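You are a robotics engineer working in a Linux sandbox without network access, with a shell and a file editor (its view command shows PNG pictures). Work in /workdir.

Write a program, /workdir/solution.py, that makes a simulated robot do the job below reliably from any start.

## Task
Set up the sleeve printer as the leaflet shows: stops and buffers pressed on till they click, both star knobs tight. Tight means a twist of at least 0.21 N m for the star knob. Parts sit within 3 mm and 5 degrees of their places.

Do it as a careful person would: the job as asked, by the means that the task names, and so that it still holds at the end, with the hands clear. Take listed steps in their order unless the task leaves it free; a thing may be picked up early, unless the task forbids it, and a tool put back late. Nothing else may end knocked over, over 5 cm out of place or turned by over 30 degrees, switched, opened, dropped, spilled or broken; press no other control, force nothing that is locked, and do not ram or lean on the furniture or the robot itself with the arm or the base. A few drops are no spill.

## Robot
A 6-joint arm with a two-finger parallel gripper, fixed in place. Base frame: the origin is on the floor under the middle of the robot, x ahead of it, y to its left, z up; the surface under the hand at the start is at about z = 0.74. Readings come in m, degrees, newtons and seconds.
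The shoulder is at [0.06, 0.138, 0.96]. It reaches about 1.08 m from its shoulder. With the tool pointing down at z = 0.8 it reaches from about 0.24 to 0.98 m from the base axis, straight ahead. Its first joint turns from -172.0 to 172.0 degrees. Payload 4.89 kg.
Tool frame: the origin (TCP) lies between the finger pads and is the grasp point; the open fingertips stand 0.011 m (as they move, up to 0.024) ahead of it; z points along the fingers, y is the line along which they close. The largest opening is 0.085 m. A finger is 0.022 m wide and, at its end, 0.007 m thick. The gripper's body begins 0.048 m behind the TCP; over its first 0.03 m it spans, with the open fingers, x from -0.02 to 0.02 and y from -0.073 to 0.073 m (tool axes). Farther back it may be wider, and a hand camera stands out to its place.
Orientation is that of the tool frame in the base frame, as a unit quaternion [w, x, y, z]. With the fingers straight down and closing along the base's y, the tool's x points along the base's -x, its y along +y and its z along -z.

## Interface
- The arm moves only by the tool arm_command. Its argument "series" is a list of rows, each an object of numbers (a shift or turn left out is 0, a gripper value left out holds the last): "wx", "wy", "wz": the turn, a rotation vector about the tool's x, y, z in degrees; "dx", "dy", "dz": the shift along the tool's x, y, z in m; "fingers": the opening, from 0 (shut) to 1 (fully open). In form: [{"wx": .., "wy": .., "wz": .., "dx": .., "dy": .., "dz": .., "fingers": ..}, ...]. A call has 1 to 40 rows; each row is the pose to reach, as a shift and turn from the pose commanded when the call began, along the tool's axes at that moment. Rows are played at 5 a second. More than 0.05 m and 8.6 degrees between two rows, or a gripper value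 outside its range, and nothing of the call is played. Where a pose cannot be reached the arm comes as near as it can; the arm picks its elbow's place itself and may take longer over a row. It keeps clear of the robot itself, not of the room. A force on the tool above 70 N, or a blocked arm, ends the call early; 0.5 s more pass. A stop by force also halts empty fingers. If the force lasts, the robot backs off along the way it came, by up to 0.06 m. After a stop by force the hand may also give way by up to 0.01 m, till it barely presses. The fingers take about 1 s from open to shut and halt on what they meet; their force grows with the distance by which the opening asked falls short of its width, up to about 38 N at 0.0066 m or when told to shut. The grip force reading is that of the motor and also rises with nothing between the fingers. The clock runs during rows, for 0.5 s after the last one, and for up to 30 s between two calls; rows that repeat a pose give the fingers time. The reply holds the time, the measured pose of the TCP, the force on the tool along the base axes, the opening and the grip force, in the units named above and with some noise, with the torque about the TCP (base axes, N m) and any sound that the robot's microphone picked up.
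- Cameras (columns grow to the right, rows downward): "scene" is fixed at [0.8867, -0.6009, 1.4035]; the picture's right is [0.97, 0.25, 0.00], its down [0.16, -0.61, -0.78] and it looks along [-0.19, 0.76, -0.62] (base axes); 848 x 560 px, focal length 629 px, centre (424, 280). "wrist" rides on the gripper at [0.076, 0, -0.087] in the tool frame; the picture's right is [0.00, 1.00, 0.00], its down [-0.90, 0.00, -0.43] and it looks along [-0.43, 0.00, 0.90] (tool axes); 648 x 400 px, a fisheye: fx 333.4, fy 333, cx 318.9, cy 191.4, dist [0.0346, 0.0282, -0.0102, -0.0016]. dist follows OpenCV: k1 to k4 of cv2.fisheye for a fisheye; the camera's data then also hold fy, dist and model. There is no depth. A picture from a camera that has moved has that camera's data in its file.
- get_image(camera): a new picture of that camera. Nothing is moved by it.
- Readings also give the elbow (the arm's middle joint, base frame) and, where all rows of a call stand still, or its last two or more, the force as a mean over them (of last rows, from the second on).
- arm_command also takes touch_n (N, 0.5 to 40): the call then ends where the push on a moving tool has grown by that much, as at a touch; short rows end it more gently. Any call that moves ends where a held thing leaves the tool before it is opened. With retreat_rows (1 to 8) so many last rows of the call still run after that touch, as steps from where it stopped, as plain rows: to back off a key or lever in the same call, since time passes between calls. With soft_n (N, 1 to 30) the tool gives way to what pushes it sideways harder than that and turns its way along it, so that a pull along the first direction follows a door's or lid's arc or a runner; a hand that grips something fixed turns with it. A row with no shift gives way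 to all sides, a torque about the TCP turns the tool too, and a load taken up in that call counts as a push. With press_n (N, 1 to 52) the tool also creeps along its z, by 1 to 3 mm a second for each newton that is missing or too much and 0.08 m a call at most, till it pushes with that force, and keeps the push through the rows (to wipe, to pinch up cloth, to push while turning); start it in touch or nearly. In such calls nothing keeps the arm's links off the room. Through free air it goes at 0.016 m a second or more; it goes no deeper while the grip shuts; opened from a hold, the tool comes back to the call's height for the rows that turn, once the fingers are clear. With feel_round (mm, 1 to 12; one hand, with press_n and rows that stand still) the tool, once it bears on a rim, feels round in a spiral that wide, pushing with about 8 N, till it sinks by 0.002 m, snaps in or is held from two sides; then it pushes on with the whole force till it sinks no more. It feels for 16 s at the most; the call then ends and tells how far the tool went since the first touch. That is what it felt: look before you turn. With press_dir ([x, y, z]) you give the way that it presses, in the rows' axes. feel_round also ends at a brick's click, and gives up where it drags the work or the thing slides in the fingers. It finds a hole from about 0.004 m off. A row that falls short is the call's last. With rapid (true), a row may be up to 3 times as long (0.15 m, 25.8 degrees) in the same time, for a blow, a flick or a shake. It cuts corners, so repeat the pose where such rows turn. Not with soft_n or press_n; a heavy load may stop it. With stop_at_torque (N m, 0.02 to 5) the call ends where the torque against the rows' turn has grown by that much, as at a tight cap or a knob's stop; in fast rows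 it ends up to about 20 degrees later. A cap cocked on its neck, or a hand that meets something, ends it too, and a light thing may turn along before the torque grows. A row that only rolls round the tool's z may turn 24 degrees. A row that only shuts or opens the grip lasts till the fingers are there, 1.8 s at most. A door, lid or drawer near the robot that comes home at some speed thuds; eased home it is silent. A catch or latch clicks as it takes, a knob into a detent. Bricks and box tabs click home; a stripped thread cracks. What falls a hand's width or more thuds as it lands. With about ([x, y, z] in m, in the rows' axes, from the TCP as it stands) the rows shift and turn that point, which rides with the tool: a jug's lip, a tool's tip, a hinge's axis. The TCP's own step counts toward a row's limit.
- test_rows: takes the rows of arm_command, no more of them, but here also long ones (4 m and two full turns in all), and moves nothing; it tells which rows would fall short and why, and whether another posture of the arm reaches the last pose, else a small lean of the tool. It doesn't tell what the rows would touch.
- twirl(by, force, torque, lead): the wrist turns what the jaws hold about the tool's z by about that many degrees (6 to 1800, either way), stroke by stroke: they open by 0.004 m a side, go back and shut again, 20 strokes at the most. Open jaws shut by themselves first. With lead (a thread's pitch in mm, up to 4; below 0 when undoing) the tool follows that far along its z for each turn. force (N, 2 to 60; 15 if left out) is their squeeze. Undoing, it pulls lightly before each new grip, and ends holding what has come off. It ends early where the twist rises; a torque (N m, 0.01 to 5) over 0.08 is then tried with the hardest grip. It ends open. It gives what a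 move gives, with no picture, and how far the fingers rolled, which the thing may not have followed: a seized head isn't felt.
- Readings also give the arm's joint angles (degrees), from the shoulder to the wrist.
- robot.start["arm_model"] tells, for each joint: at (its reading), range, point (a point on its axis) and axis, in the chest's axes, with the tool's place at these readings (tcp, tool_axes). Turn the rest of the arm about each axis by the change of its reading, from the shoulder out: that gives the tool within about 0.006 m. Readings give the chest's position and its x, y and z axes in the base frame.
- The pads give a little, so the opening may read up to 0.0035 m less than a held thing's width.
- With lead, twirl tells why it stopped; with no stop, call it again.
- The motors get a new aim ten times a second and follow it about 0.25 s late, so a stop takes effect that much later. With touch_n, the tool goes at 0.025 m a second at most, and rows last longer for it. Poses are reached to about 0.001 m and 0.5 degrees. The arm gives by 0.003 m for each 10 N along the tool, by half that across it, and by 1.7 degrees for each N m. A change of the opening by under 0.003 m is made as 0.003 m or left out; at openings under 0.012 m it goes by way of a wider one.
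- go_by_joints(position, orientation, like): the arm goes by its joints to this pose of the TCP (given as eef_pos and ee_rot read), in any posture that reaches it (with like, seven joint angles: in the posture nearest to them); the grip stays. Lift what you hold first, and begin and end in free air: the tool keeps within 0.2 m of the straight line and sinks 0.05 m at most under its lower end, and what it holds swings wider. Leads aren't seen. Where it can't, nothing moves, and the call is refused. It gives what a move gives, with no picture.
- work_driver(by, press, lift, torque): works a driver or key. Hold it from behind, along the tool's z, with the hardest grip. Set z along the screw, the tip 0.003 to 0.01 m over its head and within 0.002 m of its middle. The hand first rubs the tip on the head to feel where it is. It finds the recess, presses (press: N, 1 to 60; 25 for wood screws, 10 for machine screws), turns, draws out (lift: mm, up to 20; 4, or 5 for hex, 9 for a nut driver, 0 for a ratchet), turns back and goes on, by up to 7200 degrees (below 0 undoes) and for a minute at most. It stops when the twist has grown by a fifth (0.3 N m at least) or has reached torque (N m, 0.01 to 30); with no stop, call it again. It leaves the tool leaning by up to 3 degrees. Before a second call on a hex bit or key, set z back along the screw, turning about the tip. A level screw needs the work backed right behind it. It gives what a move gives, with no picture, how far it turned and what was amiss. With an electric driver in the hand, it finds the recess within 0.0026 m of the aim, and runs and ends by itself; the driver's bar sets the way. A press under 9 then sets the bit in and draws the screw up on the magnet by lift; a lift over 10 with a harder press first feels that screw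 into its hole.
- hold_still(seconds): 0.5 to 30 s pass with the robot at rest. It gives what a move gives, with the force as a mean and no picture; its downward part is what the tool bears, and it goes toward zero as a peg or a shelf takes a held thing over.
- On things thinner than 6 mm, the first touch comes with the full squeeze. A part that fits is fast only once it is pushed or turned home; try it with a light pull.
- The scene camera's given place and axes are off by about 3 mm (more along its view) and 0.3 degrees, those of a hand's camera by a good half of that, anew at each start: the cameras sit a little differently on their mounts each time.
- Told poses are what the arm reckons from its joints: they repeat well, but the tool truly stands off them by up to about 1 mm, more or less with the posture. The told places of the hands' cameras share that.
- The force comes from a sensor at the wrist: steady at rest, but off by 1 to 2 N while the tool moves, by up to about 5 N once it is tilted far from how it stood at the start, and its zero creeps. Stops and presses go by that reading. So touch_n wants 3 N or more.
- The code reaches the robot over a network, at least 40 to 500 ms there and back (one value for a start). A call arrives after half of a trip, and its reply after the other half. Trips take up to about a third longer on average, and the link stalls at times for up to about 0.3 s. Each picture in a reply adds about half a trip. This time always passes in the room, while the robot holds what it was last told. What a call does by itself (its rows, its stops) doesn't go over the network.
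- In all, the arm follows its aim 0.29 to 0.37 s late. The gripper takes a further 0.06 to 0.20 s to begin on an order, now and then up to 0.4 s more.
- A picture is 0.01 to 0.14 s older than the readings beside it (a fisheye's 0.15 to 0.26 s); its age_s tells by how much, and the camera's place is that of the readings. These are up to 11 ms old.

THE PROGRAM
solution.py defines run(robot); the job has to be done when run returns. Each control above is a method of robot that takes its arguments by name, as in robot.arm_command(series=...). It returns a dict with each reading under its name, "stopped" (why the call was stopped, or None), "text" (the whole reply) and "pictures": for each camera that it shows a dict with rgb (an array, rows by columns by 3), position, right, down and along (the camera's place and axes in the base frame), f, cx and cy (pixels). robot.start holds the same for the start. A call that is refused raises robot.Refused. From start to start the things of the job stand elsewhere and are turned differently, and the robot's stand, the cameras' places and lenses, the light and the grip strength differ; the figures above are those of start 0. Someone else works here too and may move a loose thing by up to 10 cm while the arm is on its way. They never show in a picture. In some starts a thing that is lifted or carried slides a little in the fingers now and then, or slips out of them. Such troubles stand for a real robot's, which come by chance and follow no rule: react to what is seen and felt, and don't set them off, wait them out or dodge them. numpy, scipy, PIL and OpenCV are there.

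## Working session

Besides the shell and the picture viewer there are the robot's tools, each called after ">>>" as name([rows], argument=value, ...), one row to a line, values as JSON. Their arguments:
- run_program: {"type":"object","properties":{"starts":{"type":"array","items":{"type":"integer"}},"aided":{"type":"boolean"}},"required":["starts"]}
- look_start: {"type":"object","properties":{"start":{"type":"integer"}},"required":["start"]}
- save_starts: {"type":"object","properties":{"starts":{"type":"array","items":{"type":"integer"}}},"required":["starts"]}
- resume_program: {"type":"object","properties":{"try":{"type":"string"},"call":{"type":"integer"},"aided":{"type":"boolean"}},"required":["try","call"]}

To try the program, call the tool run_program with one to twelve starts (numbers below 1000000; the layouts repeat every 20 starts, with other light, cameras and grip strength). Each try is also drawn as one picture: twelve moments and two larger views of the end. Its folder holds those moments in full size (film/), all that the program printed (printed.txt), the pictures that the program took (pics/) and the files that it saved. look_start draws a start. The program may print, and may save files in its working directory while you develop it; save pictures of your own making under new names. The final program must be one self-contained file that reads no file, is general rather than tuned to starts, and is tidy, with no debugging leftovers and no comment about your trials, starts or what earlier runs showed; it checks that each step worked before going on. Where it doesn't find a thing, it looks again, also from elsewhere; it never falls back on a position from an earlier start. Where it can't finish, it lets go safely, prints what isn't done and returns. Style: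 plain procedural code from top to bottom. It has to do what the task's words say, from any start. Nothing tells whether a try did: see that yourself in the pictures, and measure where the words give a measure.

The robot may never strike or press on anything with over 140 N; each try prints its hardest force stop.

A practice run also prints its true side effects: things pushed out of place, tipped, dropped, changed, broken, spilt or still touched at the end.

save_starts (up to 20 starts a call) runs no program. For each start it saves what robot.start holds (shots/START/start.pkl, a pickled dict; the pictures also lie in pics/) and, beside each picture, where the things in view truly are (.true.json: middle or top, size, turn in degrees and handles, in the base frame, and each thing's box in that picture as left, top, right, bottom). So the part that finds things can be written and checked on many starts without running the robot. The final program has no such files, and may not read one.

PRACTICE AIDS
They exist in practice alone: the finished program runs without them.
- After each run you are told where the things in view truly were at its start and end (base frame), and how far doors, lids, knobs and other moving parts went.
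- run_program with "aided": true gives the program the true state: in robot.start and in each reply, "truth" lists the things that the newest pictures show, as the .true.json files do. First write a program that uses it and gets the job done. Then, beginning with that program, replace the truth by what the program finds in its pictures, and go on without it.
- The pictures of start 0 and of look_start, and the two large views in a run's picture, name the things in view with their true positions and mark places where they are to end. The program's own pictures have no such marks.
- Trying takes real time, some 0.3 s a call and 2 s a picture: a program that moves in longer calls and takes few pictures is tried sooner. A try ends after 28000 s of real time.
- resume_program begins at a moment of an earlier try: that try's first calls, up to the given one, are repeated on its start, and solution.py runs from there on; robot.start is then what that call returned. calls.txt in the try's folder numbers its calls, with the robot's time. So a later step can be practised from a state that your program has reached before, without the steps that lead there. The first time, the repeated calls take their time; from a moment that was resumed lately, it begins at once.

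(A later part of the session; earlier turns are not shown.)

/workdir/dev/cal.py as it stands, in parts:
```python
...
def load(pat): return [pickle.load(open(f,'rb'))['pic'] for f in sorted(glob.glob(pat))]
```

>>> run_program(starts=[611,612,613,614,615,616,617,618,619,620,621,622], aided=false)

```text
start 611: the program ran to its end; ended at 3047 s after 1004 calls; force stops 0; side effects: none; picture: runs/042_start611/film.png
truly, at the start (base frame, m): printer base middle [0.64, 0.18, 0.765], turned -45.0 degrees; printing bed middle [0.478, 0.425, 0.755], turned 40.0 degrees; orange screen middle [0.298, 0.465, 0.757], turned -145.0 degrees; clamp plate middle [0.793, -0.011, 0.75], turned 31.0 degrees; clamp plate middle [0.88, -0.068, 0.75], turned 127.0 degrees; small squeegee middle [0.923, 0.074, 0.788], turned -45.0 degrees; blank sleeve pack middle [1.02, 0.009, 0.756], turned 55.0 degrees; register stop middle [0.786, -0.203, 0.749], turned -61.0 degrees; register stop middle [0.833, -0.089, 0.755], turned 33.0 degrees; register stop middle [0.862, -0.114, 0.755], turned 119.0 degrees; rubber buffer middle [0.673, -0.054, 0.749], turned -139.0 degrees; rubber buffer middle [0.781, -0.15, 0.756], turned -148.0 degrees; star knob middle [0.825, 0.1, 0.754], turned 48.0 degrees; star knob middle [0.88, 0.008, 0.758], turned 48.0 degrees; hinge plate middle [0.72, 0.26, 0.787], turned to -0.0 degrees (shut 0.0, open 100.0); printer leaflet middle [0.91, 0.415, 0.873], turned -57.0 degrees
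truly, at the end (base frame, m): printer base middle [0.64, 0.18, 0.765], turned -45.0 degrees; orange screen middle [0.667, 0.208, 0.798], turned -45.0 degrees; clamp plate middle [0.647, 0.315, 0.814], turned -45.0 degrees; clamp plate middle [0.775, 0.188, 0.814], turned 135.0 degrees; small squeegee middle [0.659, 0.029, 0.809], turned -45.0 degrees; blank sleeve pack middle [0.537, 0.151, 0.777], turned -45.0 degrees; rubber buffer middle [0.711, 0.075, 0.777], turned -134.0 degrees; rubber buffer middle [0.534, 0.251, 0.777], turned -106.0 degrees; star knob middle [0.775, 0.188, 0.83], turned 51.0 degrees; star knob middle [0.647, 0.315, 0.83], turned -9.0 degrees; press parts board middle [0.877, -0.05, 0.754], turned -45.0 degrees
truly, parts that move: hinge plate turns from 0 (shut) to 100 (open) degrees: -0 at the start, -0 to -0 on the way, -0 at the end
The printer is set up.

start 612: the program ran to its end; ended at 2094 s after 799 calls; force stops 0; side effects: none; picture: runs/042_start612/film.png
truly, at the start (base frame, m): printer base middle [0.66, 0.017, 0.765], turned -134.0 degrees; printing bed middle [0.542, 0.212, 0.754], turned 62.0 degrees; orange screen middle [0.299, 0.339, 0.757], turned 17.0 degrees; clamp plate middle [0.813, -0.152, 0.75], turned -41.0 degrees; clamp plate middle [0.859, -0.203, 0.75], turned -130.0 degrees; small squeegee middle [0.923, -0.072, 0.788], turned -41.0 degrees; blank sleeve pack middle [0.938, -0.272, 0.756], turned 49.0 degrees; register stop middle [0.776, -0.196, 0.755], turned -114.0 degrees; register stop middle [0.904, -0.125, 0.755], turned 89.0 degrees; register stop middle [0.761, -0.263, 0.755], turned -22.0 degrees; rubber buffer middle [0.801, -0.08, 0.75], turned 128.0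 degrees; rubber buffer middle [0.915, -0.207, 0.756], turned 127.0 degrees; star knob middle [1.029, -0.133, 0.758], turned -89.0 degrees; star knob middle [0.869, -0.266, 0.758], turned -28.0 degrees; screen board middle [0.41, 0.276, 0.743], turned -45.0 degrees; printer leaflet middle [0.852, 0.275, 0.873], turned -49.0 degrees
truly, at the end (base frame, m): printer base middle [0.66, 0.017, 0.765], turned -134.0 degrees; orange screen middle [0.687, -0.009, 0.798], turned -134.0 degrees; clamp plate middle [0.795, 0.011, 0.814], turned 46.0 degrees; clamp plate middle [0.669, -0.118, 0.814], turned -135.0 degrees; small squeegee middle [0.509, -0.003, 0.809], turned 46.0 degrees; blank sleeve pack middle [0.63, 0.12, 0.777], turned 46.0 degrees; star knob middle [0.795, 0.011, 0.83], turned -94.0 degrees; star knob middle [0.669, -0.118, 0.83], turned -34.0 degrees; hinge plate middle [0.741, -0.062, 0.787], turned to -0.0 degrees (shut 0.0, open 100.0); screen board middle [0.41, 0.276, 0.743], turned -45.0 degrees; printer leaflet middle [0.852, 0.275, 0.873], turned -49.0 degrees
truly, parts that move: hinge plate turns from 0 (shut) to 100 (open) degrees: -0 at the start, -0 to -0 on the way, -0 at the end
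The printer is set up.

start 613: the program ran to its end; ended at 1919 s after 682 calls; force stops 0; side effects: none; picture: runs/042_start613/film.png
truly, at the start (base frame, m): printer base middle [0.605, 0.216, 0.765], turned -45.0 degrees; printing bed middle [0.435, 0.383, 0.755], turned 45.0 degrees; orange screen middle [0.314, 0.576, 0.757], turned 157.0 degrees; clamp plate middle [0.793, 0.022, 0.75], turned 48.0 degrees; clamp plate middle [0.849, -0.021, 0.75], turned -26.0 degrees; small squeegee middle [0.887, 0.11, 0.788], turned -45.0 degrees; blank sleeve pack middle [0.948, -0.038, 0.756], turned -142.0 degrees; register stop middle [0.661, -0.04, 0.755], turned -166.0 degrees; register stop middle [0.784, -0.035, 0.755], turned -134.0 degrees; register stop middle [0.728, -0.079, 0.755], turned 69.0 degrees; rubber buffer middle [0.965, 0.074, 0.756], turned -108.0 degrees; rubber buffer middle [0.82, -0.059, 0.756], turned 126.0 degrees; star knob middle [0.817, 0.081, 0.758], turned 135.0 degrees; star knob middle [0.905, 0.033, 0.758], turned 23.0 degrees; hinge plate middle [0.684, 0.296, 0.787], turned to -0.0 degrees (shut 0.0, open 100.0); screen board middle [0.37, 0.448, 0.743], turned -45.0 degrees
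truly, at the end (base frame, m): printer base middle [0.605, 0.216, 0.765], turned -45.0 degrees; orange screen middle [0.631, 0.242, 0.798], turned -45.0 degrees; clamp plate middle [0.612, 0.35, 0.814], turned -45.0 degrees; clamp plate middle [0.739, 0.223, 0.814], turned -45.0 degrees; small squeegee middle [0.624, 0.064, 0.809], turned -45.0 degrees; blank sleeve pack middle [0.502, 0.186, 0.777], turned 135.0 degrees; rubber buffer middle [0.676, 0.11, 0.777], turned -104.0 degrees; rubber buffer middle [0.499, 0.287, 0.777], turned 155.0 degrees; star knob middle [0.612, 0.35, 0.83], turned 114.0 degrees; star knob middle [0.739, 0.223, 0.83], turned -67.0 degrees; press parts board middle [0.841, -0.014, 0.754], turned -45.0 degrees; hinge plate middle [0.684, 0.296, 0.787], turned to -0.0 degrees (shut 0.0, open 100.0)
truly, parts that move: hinge plate turns from 0 (shut) to 100 (open) degrees: -0 at the start, -0 to 0.2 on the way, -0 at the end
The printer is set up.

start 614: the program ran to its end; ended at 2619 s after 928 calls; force stops 0; side effects: none; picture: runs/042_start614/film.png
truly, at the start (base frame, m): printer base middle [0.675, 0.216, 0.765], turned -45.0 degrees; printing bed middle [0.498, 0.393, 0.755], turned 51.0 degrees; orange screen middle [0.38, 0.558, 0.757], turned 21.0 degrees; clamp plate middle [0.87, 0.028, 0.75], turned 119.0 degrees; clamp plate middle [0.882, -0.061, 0.75], turned 47.0 degrees; small squeegee middle [0.958, 0.11, 0.788], turned -45.0 degrees; blank sleeve pack middle [0.938, -0.176, 0.755], turned 83.0 degrees; register stop middle [0.746, -0.063, 0.755], turned 40.0 degrees; register stop middle [0.846, -0.034, 0.755], turned 145.0 degrees; register stop middle [0.972, -0.012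, 0.755], turned 141.0 degrees; rubber buffer middle [1.04, 0.05, 0.756], turned -106.0 degrees; rubber buffer middle [0.832, -0.121, 0.756], turned 172.0 degrees; star knob middle [0.874, 0.115, 0.758], turned 72.0 degrees; star knob middle [0.8, -0.05, 0.758], turned 141.0 degrees; press parts board middle [0.912, -0.014, 0.754], turned -45.0 degrees
truly, at the end (base frame, m): printer base middle [0.675, 0.216, 0.765], turned -45.0 degrees; orange screen middle [0.702, 0.242, 0.798], turned -45.0 degrees; clamp plate middle [0.683, 0.351, 0.814], turned 135.0 degrees; clamp plate middle [0.81, 0.223, 0.814], turned -45.0 degrees; small squeegee middle [0.694, 0.065, 0.809], turned -45.0 degrees; blank sleeve pack middle [0.572, 0.186, 0.777], turned 135.0 degrees; star knob middle [0.683, 0.35, 0.83], turned 53.0 degrees; star knob middle [0.81, 0.223, 0.83], turned 173.0 degrees; press parts board middle [0.912, -0.014, 0.754], turned -45.0 degrees; hinge plate middle [0.755, 0.295, 0.787], turned to -0.0 degrees (shut 0.0, open 100.0)
truly, parts that move: hinge plate turns from 0 (shut) to 100 (open) degrees: -0 at the start, -0 to 0.5 on the way, -0 at the end
The printer is set up.

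start 615: the program ran to its end; ended at 2259 s after 724 calls; force stops 0; side effects: none; picture: runs/042_start615/film.png
truly, at the start (base frame, m): printer base middle [0.642, 0.24, 0.765], turned 45.0 degrees; printing bed middle [0.487, 0.458, 0.755], turned 54.0 degrees; orange screen middle [0.341, 0.584, 0.757], turned -146.0 degrees; clamp plate middle [0.869, 0.121, 0.75], turned 102.0 degrees; clamp plate middle [0.865, 0.016, 0.75], turned -45.0 degrees; small squeegee middle [0.923, 0.145, 0.788], turned -45.0 degrees; blank sleeve pack middle [0.891, -0.133, 0.756], turned -174.0 degrees; register stop middle [0.75, 0.03, 0.755], turned -36.0 degrees; register stop middle [0.781, -0.063, 0.755], turned 109.0 degrees; register stop middle [0.837, -0.011, 0.755], turned 114.0 degrees; rubber buffer middle [0.707, 0.041, 0.753], turned 54.0 degrees; rubber buffer middle [0.743, -0.042, 0.756], turned 137.0 degrees; star knob middle [1.006, 0.004, 0.758], turned 107.0 degrees; star knob middle [0.776, -0.005, 0.758], turned -47.0 degrees
truly, at the end (base frame, m): printer base middle [0.642, 0.24, 0.765], turned 45.0 degrees; orange screen middle [0.615, 0.268, 0.798], turned 45.0 degrees; clamp plate middle [0.508, 0.248, 0.814], turned 45.0 degrees; clamp plate middle [0.636, 0.375, 0.814], turned 45.0 degrees; small squeegee middle [0.794, 0.258, 0.809], turned 45.0 degrees; blank sleeve pack middle [0.671, 0.137, 0.777], turned -135.0 degrees; rubber buffer middle [0.57, 0.135, 0.777], turned 103.0 degrees; star knob middle [0.635, 0.375, 0.83], turned 144.0 degrees; star knob middle [0.507, 0.249, 0.83], turned -96.0 degrees; printer leaflet middle [0.903, 0.485, 0.873], turned -40.0 degrees; hinge plate middle [0.563,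 0.321, 0.787], turned to -0.0 degrees (shut 0.0, open 100.0); press parts board middle [0.877, 0.021, 0.754], turned -45.0 degrees
truly, parts that move: hinge plate turns from 0 (shut) to 100 (open) degrees: -0 at the start, -0 to -0 on the way, -0 at the end
The printer is set up.

start 616: the program ran to its end; ended at 1924 s after 680 calls; force stops 0; side effects: none; picture: runs/042_start616/film.png
truly, at the start (base frame, m): printer base middle [0.605, 0.216, 0.765], turned -45.0 degrees; printing bed middle [0.449, 0.395, 0.755], turned 47.0 degrees; orange screen middle [0.327, 0.579, 0.757], turned -74.0 degrees; clamp plate middle [0.703, -0.1, 0.75], turned -150.0 degrees; clamp plate middle [0.847, -0.051, 0.75], turned -42.0 degrees; small squeegee middle [0.887, 0.11, 0.788], turned -45.0 degrees; blank sleeve pack middle [0.867, -0.124, 0.756], turned 49.0 degrees; register stop middle [0.666, -0.024, 0.755], turned 69.0 degrees; register stop middle [0.79, -0.067, 0.755], turned 72.0 degrees; register stop middle [0.783, -0.112, 0.755], turned 138.0 degrees; rubber buffer middle [0.769, 0.016, 0.756], turned -175.0 degrees; rubber buffer middle [0.839, 0.054, 0.756], turned -45.0 degrees; star knob middle [0.793, 0.082, 0.758], turned 176.0 degrees; star knob middle [0.87, 0.028, 0.758], turned 135.0 degrees
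truly, at the end (base frame, m): printer base middle [0.605, 0.216, 0.765], turned -45.0 degrees; orange screen middle [0.632, 0.243, 0.798], turned -45.0 degrees; clamp plate middle [0.612, 0.351, 0.814], turned 135.0 degrees; clamp plate middle [0.739, 0.223, 0.814], turned -45.0 degrees; small squeegee middle [0.623, 0.064, 0.809], turned -45.0 degrees; blank sleeve pack middle [0.501, 0.186, 0.777], turned -45.0 degrees; rubber buffer middle [0.499, 0.287, 0.777], turned -155.0 degrees; rubber buffer middle [0.676, 0.11, 0.777], turned -58.0 degrees; star knob middle [0.612, 0.35, 0.83], turned 176.0 degrees; star knob middle [0.739, 0.223, 0.83], turned 115.0 degrees; press parts board middle [0.841, -0.014, 0.754], turned -45.0 degrees
truly, parts that move: hinge plate turns from 0 (shut) to 100 (open) degrees: -0 at the start, -0 to -0 on the way, -0 at the end
The printer is set up.

start 617: the program ran to its end; ended at 2357 s after 905 calls; force stops 0; side effects: none; picture: runs/042_start617/film.png
truly, at the start (base frame, m): printer base middle [0.463, 0.145, 0.765], turned -45.0 degrees; printing bed middle [0.293, 0.306, 0.755], turned 42.0 degrees; orange screen middle [0.114, 0.453, 0.757], turned 164.0 degrees; clamp plate middle [0.618, -0.042, 0.75], turned 74.0 degrees; clamp plate middle [0.712, -0.139, 0.75], turned -12.0 degrees; small squeegee middle [0.756, 0.02, 0.788], turned -46.0 degrees; blank sleeve pack middle [0.757, -0.18, 0.756], turned 44.0 degrees; register stop middle [0.553, -0.122, 0.755], turned 134.0 degrees; register stop middle [0.66, -0.19, 0.755], turned 2.0 degrees; register stop middle [0.68, -0.102, 0.755], turned 47.0 degrees; rubber buffer middle [0.556, -0.057, 0.749], turned 60.0 degrees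; rubber buffer middle [0.64, -0.157, 0.756], turned -67.0 degrees; star knob middle [0.662, 0.012, 0.758], turned -38.0 degrees; star knob middle [0.726, -0.049, 0.758], turned -180.0 degrees; hinge plate middle [0.543, 0.225, 0.787], turned to -0.0 degrees (shut 0.0, open 100.0); printer leaflet middle [0.644, 0.44, 0.873], turned -50.0 degrees
truly, at the end (base frame, m): printer base middle [0.463, 0.145, 0.765], turned -45.0 degrees; orange screen middle [0.49, 0.171, 0.798], turned -45.0 degrees; clamp plate middle [0.471, 0.279, 0.814], turned 135.0 degrees; clamp plate middle [0.598, 0.152, 0.814], turned -45.0 degrees; small squeegee middle [0.482, -0.007, 0.809], turned -45.0 degrees; blank sleeve pack middle [0.359, 0.115, 0.777], turned -45.0 degrees; rubber buffer middle [0.534, 0.039, 0.777], turned 97.0 degrees; rubber buffer middle [0.357, 0.216, 0.777], turned -25.0 degrees; star knob middle [0.47, 0.28, 0.83], turned -64.0 degrees; star knob middle [0.598, 0.153, 0.83], turned 113.0 degrees; press parts board middle [0.709, -0.103, 0.754], turned -46.0 degrees
truly, parts that move: hinge plate turns from 0 (shut) to 100 (open) degrees: -0 at the start, -0 to 0.4 on the way, -0 at the end
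The printer is set up.

start 618: the program ran to its end; ended at 1976 s after 704 calls; force stops 0; side effects: none; picture: runs/042_start618/film.png
truly, at the start (base frame, m): printer base middle [0.569, 0.18, 0.765], turned -45.0 degrees; printing bed middle [0.396, 0.386, 0.755], turned 44.0 degrees; orange screen middle [0.352, 0.545, 0.757], turned -125.0 degrees; clamp plate middle [0.738, 0.002, 0.75], turned -45.0 degrees; clamp plate middle [0.832, -0.057, 0.75], turned 62.0 degrees; small squeegee middle [0.852, 0.074, 0.788], turned -45.0 degrees; blank sleeve pack middle [0.945, -0.091, 0.755], turned 42.0 degrees; register stop middle [0.615, -0.074, 0.755], turned -145.0 degrees; register stop middle [0.688, -0.108, 0.755], turned 135.0 degrees; register stop middle [0.775, -0.054, 0.755], turned -72.0 degrees; rubber buffer middle [0.689, -0.032, 0.756], turned 135.0 degrees; rubber buffer middle [0.783, -0.095, 0.756], turned 31.0 degrees; star knob middle [0.677, -0.152, 0.752], turned 127.0 degrees; star knob middle [0.719, -0.071, 0.758], turned -50.0 degrees; hinge plate middle [0.649, 0.26, 0.787], turned to -0.0 degrees (shut 0.0, open 100.0); printer leaflet middle [0.852, 0.403, 0.873], turned -31.0 degrees
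truly, at the end (base frame, m): printer base middle [0.569, 0.18, 0.765], turned -45.0 degrees; printing bed middle [0.596, 0.207, 0.776], turned -45.0 degrees; orange screen middle [0.597, 0.207, 0.798], turned -45.0 degrees; clamp plate middle [0.577, 0.315, 0.814], turned -45.0 degrees; clamp plate middle [0.704, 0.188, 0.814], turned -45.0 degrees; small squeegee middle [0.588, 0.029, 0.809], turned -45.0 degrees; blank sleeve pack middle [0.467, 0.15, 0.777], turned -45.0 degrees; star knob middle [0.704, 0.188, 0.83], turned 176.0 degrees; star knob middle [0.577, 0.315, 0.83], turned -64.0 degrees; hinge plate middle [0.649, 0.26, 0.787], turned to -0.0 degrees (shut 0.0, open 100.0); press parts board middle [0.806, -0.049, 0.754], turned -45.0 degrees
truly, parts that move: hinge plate turns from 0 (shut) to 100 (open) degrees: -0 at the start, -0 to -0 on the way, -0 at the end
The printer is set up.

start 619: the program ran to its end; ended at 1862 s after 671 calls; force stops 0; side effects: none; picture: runs/042_start619/film.png
truly, at the start (base frame, m): printer base middle [0.64, 0.039, 0.765], turned -45.0 degrees; printing bed middle [0.485, 0.208, 0.755], turned -133.0 degrees; orange screen middle [0.375, 0.321, 0.757], turned 48.0 degrees; clamp plate middle [0.786, -0.12, 0.75], turned 172.0 degrees; clamp plate middle [0.829, -0.17, 0.75], turned 85.0 degrees; small squeegee middle [0.923, -0.067, 0.788], turned -45.0 degrees; blank sleeve pack middle [0.925, -0.267, 0.756], turned 45.0 degrees; register stop middle [0.799, -0.313, 0.755], turned -171.0 degrees; register stop middle [0.759, -0.25, 0.755], turned 135.0 degrees; register stop middle [0.847, -0.273, 0.755], turned 19.0 degrees; rubber buffer middle [0.673, -0.231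, 0.75], turned 162.0 degrees; rubber buffer middle [0.923, -0.191, 0.756], turned 160.0 degrees; star knob middle [0.996, -0.105, 0.758], turned 44.0 degrees; star knob middle [0.799, -0.226, 0.758], turned 42.0 degrees; screen board middle [0.409, 0.29, 0.743], turned -42.0 degrees; hinge plate middle [0.72, 0.119, 0.787], turned to -0.0 degrees (shut 0.0, open 100.0)
truly, at the end (base frame, m): printer base middle [0.64, 0.039, 0.765], turned -45.0 degrees; orange screen middle [0.667, 0.066, 0.798], turned -45.0 degrees; clamp plate middle [0.648, 0.174, 0.814], turned 135.0 degrees; clamp plate middle [0.774, 0.046, 0.814], turned 135.0 degrees; small squeegee middle [0.658, -0.112, 0.809], turned -45.0 degrees; blank sleeve pack middle [0.536, 0.009, 0.777], turned -45.0 degrees; star knob middle [0.775, 0.046, 0.83], turned 54.0 degrees; star knob middle [0.647, 0.173, 0.83], turned 56.0 degrees; press parts board middle [0.877, -0.191, 0.754], turned -45.0 degrees; hinge plate middle [0.72, 0.119, 0.787], turned to -0.0 degrees (shut 0.0, open 100.0)
truly, parts that move: hinge plate turns from 0 (shut) to 100 (open) degrees: -0 at the start, -0 to 0.1 on the way, -0 at the end
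The printer is set up.

start 620: the program ran to its end; ended at 2599 s after 817 calls; force stops 0; side effects: none; picture: runs/042_start620/film.png
truly, at the start (base frame, m): printer base middle [0.605, 0.216, 0.765], turned -45.0 degrees; printing bed middle [0.452, 0.429, 0.755], turned 52.0 degrees; orange screen middle [0.297, 0.562, 0.757], turned 46.0 degrees; clamp plate middle [0.977, 0.045, 0.75], turned -168.0 degrees; clamp plate middle [0.781, -0.099, 0.75], turned -75.0 degrees; small squeegee middle [0.887, 0.11, 0.788], turned -45.0 degrees; blank sleeve pack middle [0.914, -0.115, 0.756], turned -132.0 degrees; register stop middle [0.752, -0.157, 0.749], turned -117.0 degrees; register stop middle [0.88, -0.019, 0.755], turned -20.0 degrees; register stop middle [0.926, 0.014, 0.755], turned -175.0 degrees; rubber buffer middle [0.632, -0.057, 0.749], turned 141.0 degrees; rubber buffer middle [0.839, -0.035, 0.756], turned 159.0 degrees; star knob middle [0.817, 0.058, 0.758], turned -170.0 degrees; star knob middle [0.87, 0.028, 0.758], turned 135.0 degrees
truly, at the end (base frame, m): printer base middle [0.604, 0.216, 0.765], turned -45.0 degrees; orange screen middle [0.632, 0.243, 0.798], turned -45.0 degrees; clamp plate middle [0.612, 0.35, 0.814], turned 135.0 degrees; clamp plate middle [0.739, 0.223, 0.814], turned -45.0 degrees; small squeegee middle [0.623, 0.064, 0.809], turned -45.0 degrees; blank sleeve pack middle [0.501, 0.186, 0.777], turned 135.0 degrees; star knob middle [0.612, 0.35, 0.83], turned 175.0 degrees; star knob middle [0.739, 0.223, 0.83], turned 114.0 degrees; press parts board middle [0.841, -0.014, 0.754], turned -45.0 degrees; hinge plate middle [0.684, 0.296, 0.787], turned to -0.0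 degrees (shut 0.0, open 100.0)
truly, parts that move: hinge plate turns from 0 (shut) to 100 (open) degrees: -0 at the start, -0 to -0 on the way, -0 at the end
The printer is set up.

start 621: the program ran to its end; ended at 1911 s after 690 calls; force stops 0; side effects: none; picture: runs/042_start621/film.png
truly, at the start (base frame, m): printer base middle [0.675, 0.145, 0.765], turned -45.0 degrees; printing bed middle [0.512, 0.343, 0.755], turned 47.0 degrees; orange screen middle [0.36, 0.424, 0.757], turned 47.0 degrees; clamp plate middle [0.814, -0.039, 0.75], turned -25.0 degrees; clamp plate middle [0.847, -0.091, 0.75], turned -160.0 degrees; small squeegee middle [0.958, 0.039, 0.788], turned -45.0 degrees; blank sleeve pack middle [0.96, -0.161, 0.756], turned 45.0 degrees; register stop middle [1.036, -0.028, 0.755], turned -11.0 degrees; register stop middle [0.814, -0.151, 0.755], turned -99.0 degrees; register stop middle [0.839, -0.2, 0.755], turned -159.0 degrees; rubber buffer middle [0.748, -0.154, 0.75], turned 38.0 degrees; rubber buffer middle [0.87, -0.158, 0.756], turned 161.0 degrees; star knob middle [0.859, 0.001, 0.758], turned -149.0 degrees; star knob middle [0.924, -0.03, 0.758], turned -64.0 degrees
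truly, at the end (base frame, m): printer base middle [0.675, 0.145, 0.765], turned -45.0 degrees; orange screen middle [0.702, 0.172, 0.798], turned -45.0 degrees; clamp plate middle [0.683, 0.28, 0.814], turned -45.0 degrees; clamp plate middle [0.81, 0.153, 0.814], turned 135.0 degrees; small squeegee middle [0.693, -0.006, 0.809], turned -45.0 degrees; blank sleeve pack middle [0.573, 0.115, 0.777], turned -45.0 degrees; star knob middle [0.683, 0.28, 0.83], turned -125.0 degrees; star knob middle [0.81, 0.152, 0.83], turned -125.0 degrees; press parts board middle [0.912, -0.085, 0.754], turned -45.0 degrees; hinge plate middle [0.755, 0.225, 0.787], turned to -0.0 degrees (shut 0.0, open 100.0)
truly, parts that move: hinge plate turns from 0 (shut) to 100 (open) degrees: -0 at the start, -0 to -0 on the way, -0 at the end
The printer is set up.

start 622: the program ran to its end; ended at 1883 s after 682 calls; force stops 0; side effects: none; picture: runs/042_start622/film.png
truly, at the start (base frame, m): printer base middle [0.64, 0.039, 0.765], turned -45.0 degrees; printing bed middle [0.457, 0.244, 0.755], turned 33.0 degrees; orange screen middle [0.336, 0.396, 0.757], turned -136.0 degrees; clamp plate middle [0.816, -0.152, 0.75], turned -43.0 degrees; clamp plate middle [0.874, -0.207, 0.75], turned -43.0 degrees; small squeegee middle [0.928, -0.077, 0.788], turned -43.0 degrees; blank sleeve pack middle [1.008, -0.244, 0.756], turned 18.0 degrees; register stop middle [0.744, -0.236, 0.755], turned -32.0 degrees; register stop middle [0.945, -0.162, 0.755], turned -46.0 degrees; register stop middle [0.798, -0.297, 0.755], turned 127.0 degrees; rubber buffer middle [0.796, -0.187, 0.756], turned -176.0 degrees; rubber buffer middle [0.842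, -0.275, 0.756], turned 107.0 degrees; star knob middle [0.855, -0.119, 0.758], turned 92.0 degrees; star knob middle [0.891, -0.156, 0.758], turned 143.0 degrees; hinge plate middle [0.72, 0.119, 0.787], turned to -0.0 degrees (shut 0.0, open 100.0); screen board middle [0.395, 0.277, 0.743], turned -48.0 degrees
truly, at the end (base frame, m): printer base middle [0.64, 0.039, 0.765], turned -45.0 degrees; orange screen middle [0.667, 0.066, 0.798], turned -45.0 degrees; clamp plate middle [0.647, 0.174, 0.814], turned -45.0 degrees; clamp plate middle [0.774, 0.047, 0.814], turned -45.0 degrees; small squeegee middle [0.658, -0.113, 0.809], turned -45.0 degrees; blank sleeve pack middle [0.537, 0.009, 0.777], turned -45.0 degrees; star knob middle [0.647, 0.174, 0.83], turned 176.0 degrees; star knob middle [0.774, 0.047, 0.83], turned 114.0 degrees; hinge plate middle [0.719, 0.119, 0.787], turned to -0.0 degrees (shut 0.0, open 100.0); press parts board middle [0.886, -0.202, 0.754], turned -43.0 degrees
truly, parts that move: hinge plate turns from 0 (shut) to 100 (open) degrees: -0 at the start, -0 to -0 on the way, -0 at the end
The printer is set up.
```

```bash
cd /workdir; cmp solution.py runs/042_start611/solution.py && echo same; awk '{print $4}' runs/042_start611/calls.txt | sort | uniq -c; grep -v -E "s (arm_command|get_image|twirl)$" runs/042_start611/calls.txt | head; ls runs/042_start611/pics | head -5; ls runs/042_start611/pics | wc -l; cat runs/042_start611/pics/$(ls runs/042_start611/pics | grep json | sed -n 30p); for d in runs/042_*; do echo $d $(grep -c twirl $d/calls.txt) twirls $(grep -c get_image $d/calls.txt) pictures; done
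```

```text
same
    767 arm_command
    231 get_image
      6 twirl
000_scene.json
000_scene.png
000_wrist.json
000_wrist.png
001_scene.json
466
{"position": [0.5785, 0.2952, 0.8984], "right": [0.7079, 0.7063, -0.0095], "down": [0.6396, -0.6352, 0.433], "along": [0.2998, -0.3126, -0.9013], "f": 333.4, "cx": 318.9, "cy": 191.4, "fy": 333.0, "dist": [0.0346, 0.0282, -0.0102, -0.0016], "model": "fisheye", "age_s": 0.259}runs/042_start611 6 twirls 231 pictures
runs/042_start612 6 twirls 187 pictures
runs/042_start613 6 twirls 161 pictures
runs/042_start614 6 twirls 242 pictures
runs/042_start615 6 twirls 167 pictures
runs/042_start616 6 twirls 159 pictures
runs/042_start617 6 twirls 218 pictures
runs/042_start618 6 twirls 159 pictures
runs/042_start619 6 twirls 159 pictures
runs/042_start620 6 twirls 193 pictures
runs/042_start621 6 twirls 167 pictures
runs/042_start622 6 twirls 159 pictures
```

```bash
cd /workdir && cat > dev/fin.py <<'E'
# fin.py NNN: finds the re-surveys in trace-free runs, and draws what led to them
import glob,json,sys,numpy as np,cv2
def seq(d):
    fs=sorted((f for f in glob.glob(d+'/pics/*_wrist.png') if not f.split('/')[-1].startswith('000')),key=lambda f:int(f.split('/')[-1].split('_')[0]))
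    return [(f,json.load(open(f[:-3]+'json'))) for f in fs]
rows=[]
for d in sorted(glob.glob(f'/workdir/runs/{sys.argv[1]}_start*')):
    S=seq(d); z=np.array([j['position'][2] for f,j in S]); P=np.array([j['position'] for f,j in S]); A=np.array([j['along'] for f,j in S])
    high=z>1.13; starts=[i for i in range(12,len(z)-3) if high[i:i+4].all() and not high[i-1]]
    print(d[-3:],len(S),'re-surveys at',starts)
    for i in starts:
        near=[k for k in range(max(0,i-16),i) if z[k]<0.935][-3:]
        ims=[]
        for k in near:
            im=cv2.resize(cv2.imread(S[k][0]),(405,250)); cv2.putText(im,f"{d[-3:]} #{k} z{z[k]:.3f}",(4,16),0,.55,(0,0,255),2); ims.append(im)
        while len(ims)<3: ims.append(np.zeros((250,405,3),np.uint8))
        rows.append(np.hstack(ims))
for n in range(0,len(rows),5): cv2.imwrite(f'/workdir/v/fin_{sys.argv[1]}_{n//5}.png',np.vstack(rows[n:n+5]))
E
python3 dev/fin.py 042; ls v/fin_*
```

```text
611 229 re-surveys at [175]
612 185 re-surveys at [94]
613 159 re-surveys at []
614 240 re-surveys at [31, 68, 149]
615 165 re-surveys at []
616 157 re-surveys at []
617 216 re-surveys at [65, 134]
618 157 re-surveys at []
619 157 re-surveys at []
620 191 re-surveys at [48]
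621 165 re-surveys at []
622 157 re-surveys at []
v/fin_042_0.png
v/fin_042_1.png
```

View /workdir/v/fin_042_0.png

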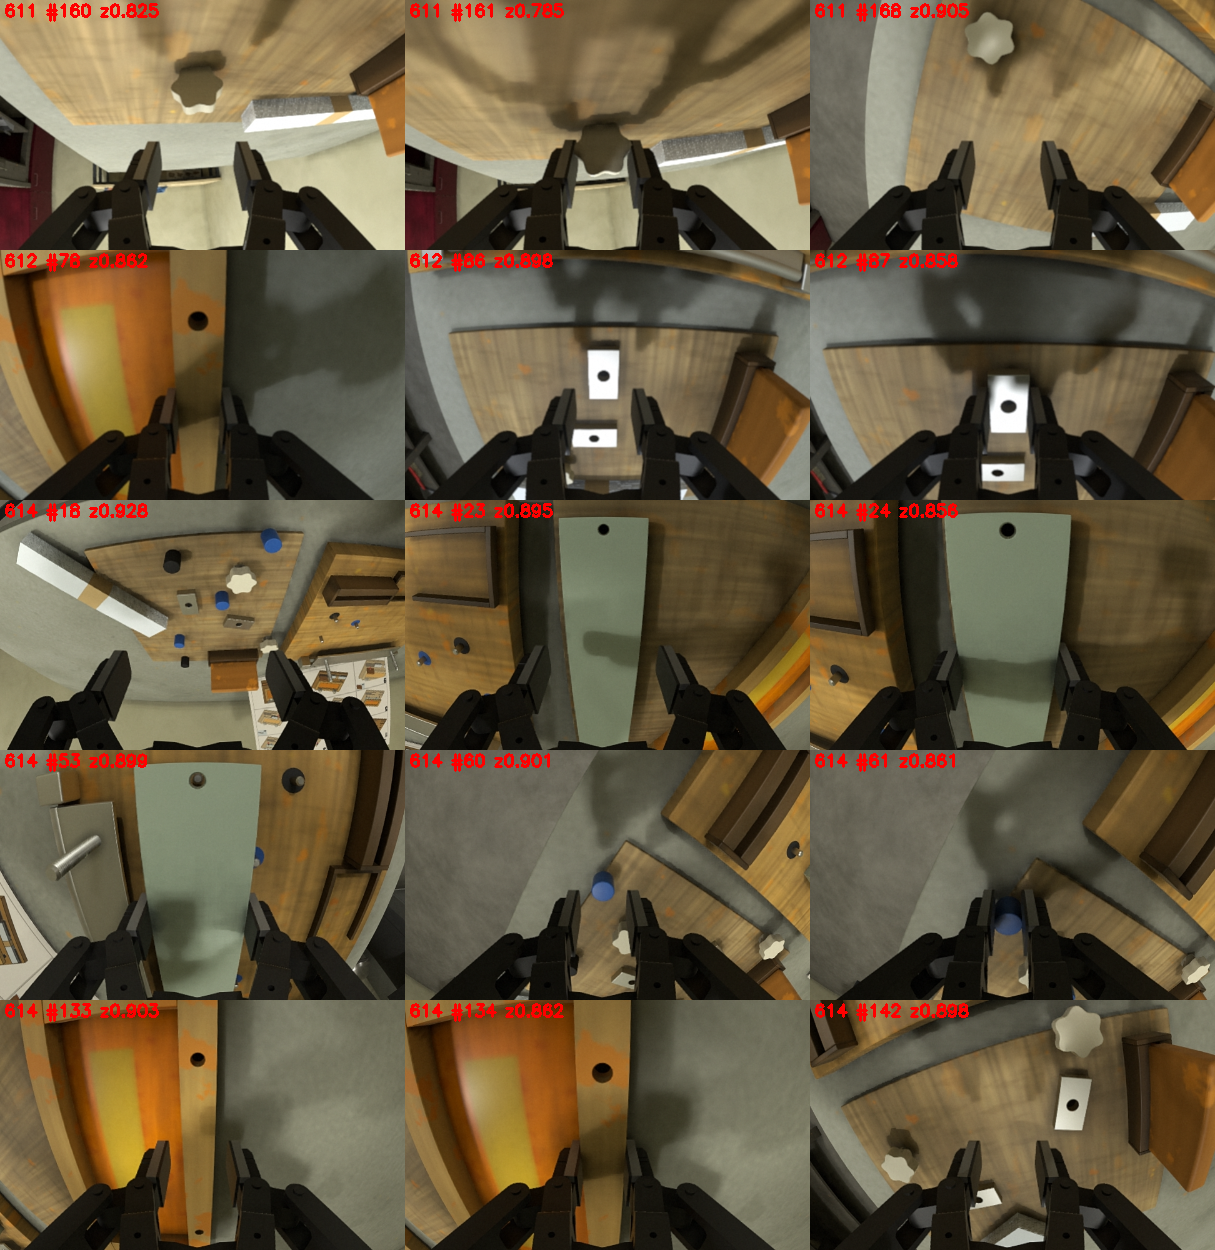

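View /workdir/v/fin_042_1.png

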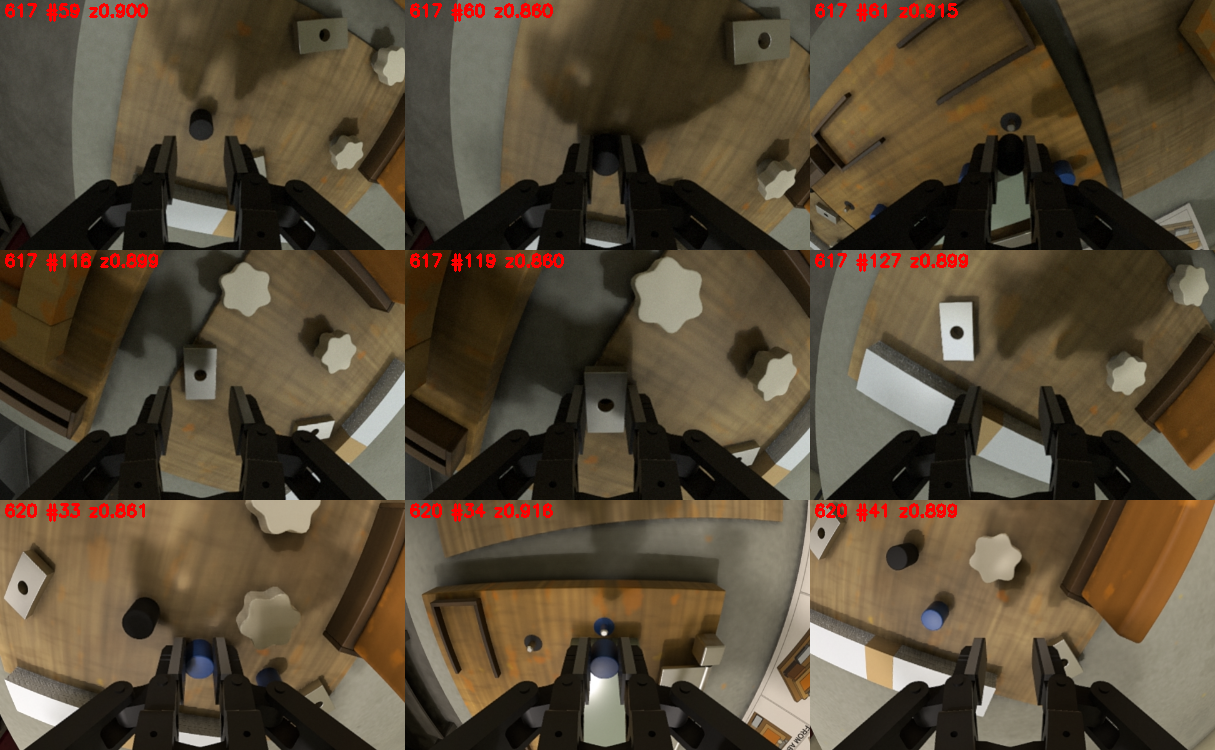

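```bash
cd /workdir && cat > dev/fin2.py <<'E'
# fin2.py NNN: the last view of the base before the screen covers it
exec(open('/workdir/dev/fin.py').read().split('rows=[]')[0])
def lab(f,t,size=(405,250)):
    im=cv2.resize(cv2.imread(f),size,interpolation=cv2.INTER_AREA); cv2.putText(im,t,(4,16),0,.55,(0,0,255),2); return im
ims=[]
for d in sorted(glob.glob(f'/workdir/runs/{sys.argv[1]}_start*')):
    S=seq(d)
    def orange(f):
        h=cv2.cvtColor(cv2.imread(f)[40:300,170:480],cv2.COLOR_BGR2HSV); return ((h[...,1]>190)&(h[...,0]<30)&(h[...,2]>70)).mean()
    k=next(k for k in range(50,len(S)) if S[k][1]['position'][2]<0.91 and orange(S[k][0])>0.1)
    def blue(f):
        h=cv2.cvtColor(cv2.imread(f),cv2.COLOR_BGR2HSV); m=((h[...,0]>100)&(h[...,0]<125)&(h[...,1]>90)&(h[...,2]>40)).astype(np.uint8)
        n,_,st,_=cv2.connectedComponentsWithStats(m); a=np.sort(st[1:,4])[::-1]; return a[2] if len(a)>2 else 0
    j=max(range(k-6,k-3),key=lambda j:blue(S[j][0])); ims.append(lab(S[j][0],f"{d[-3:]} #{j}",(486,300)))
while len(ims)%3: ims.append(ims[0]*0)
cv2.imwrite(f'/workdir/v/fin2_{sys.argv[1]}.png',np.vstack([np.hstack(ims[i:i+3]) for i in range(0,len(ims),3)]))
if sys.argv[1]=='042':
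    S=seq('/workdir/runs/042_start617'); cv2.imwrite('/workdir/v/fin3.png',np.vstack([np.hstack([lab(S[k][0],str(k)) for k in r]) for r in ((62,63,64),(79,80,81),(82,83,84))]))
E
python3 dev/fin2.py 042
```

```text
(no output)
```

View /workdir/v/fin2_042.png

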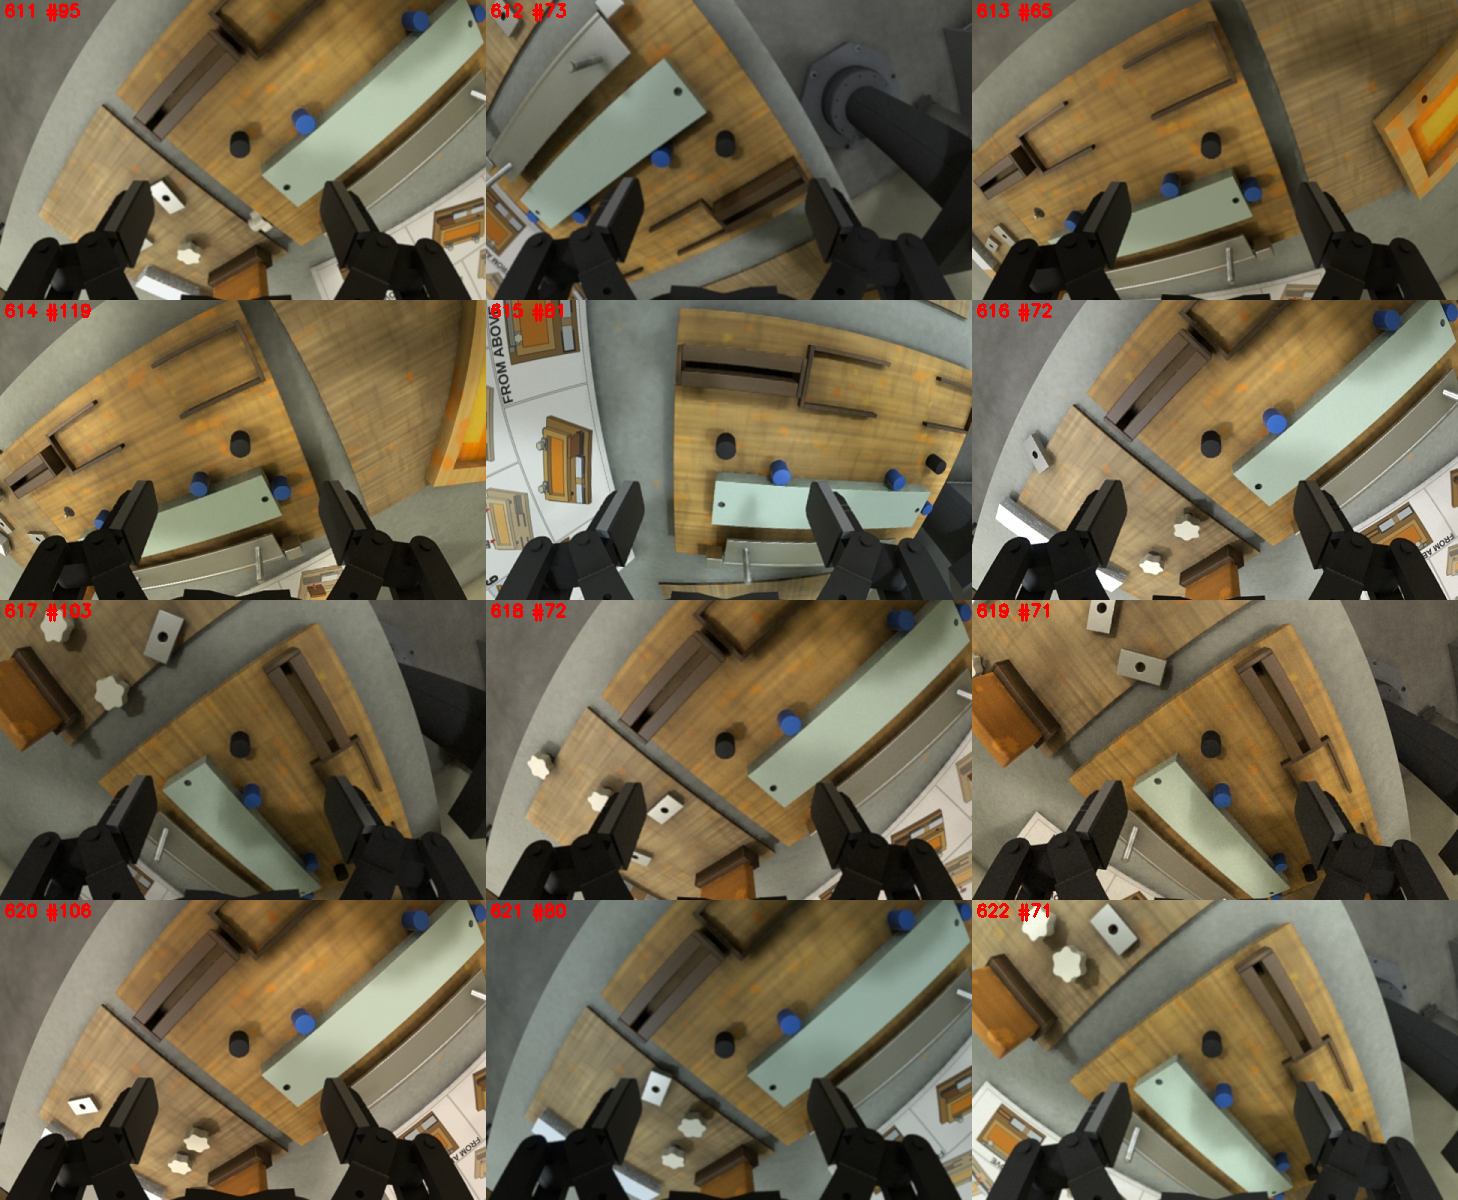

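View /workdir/v/fin3.png

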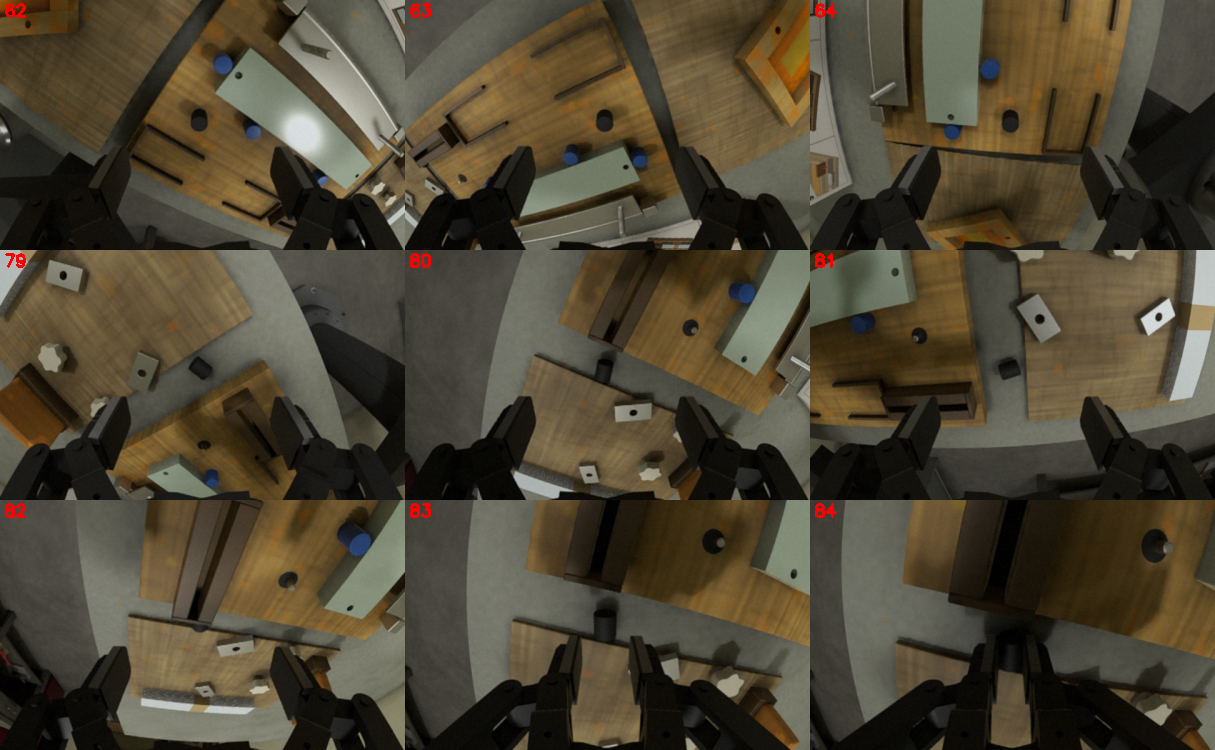

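```bash
cd /workdir; python3 - <<'E'
import sys; sys.argv=['x','none']
exec(open('/workdir/dev/fin.py').read().split('rows=[]')[0])
def lab(f,t,size=(405,250)):
    im=cv2.resize(cv2.imread(f),size,interpolation=cv2.INTER_AREA); cv2.putText(im,t,(4,16),0,.55,(0,0,255),2); return im
rows=[]
for s,ks in (('613',(73,74,75)),('614',(127,128,129))):
    S=seq('/workdir/runs/042_start'+s); rows.append(np.hstack([lab(S[k][0],f'{s} #{k}') for k in ks]))
cv2.imwrite('/workdir/v/fin3.png',np.vstack(rows))
E
```

```text
(no output)
```

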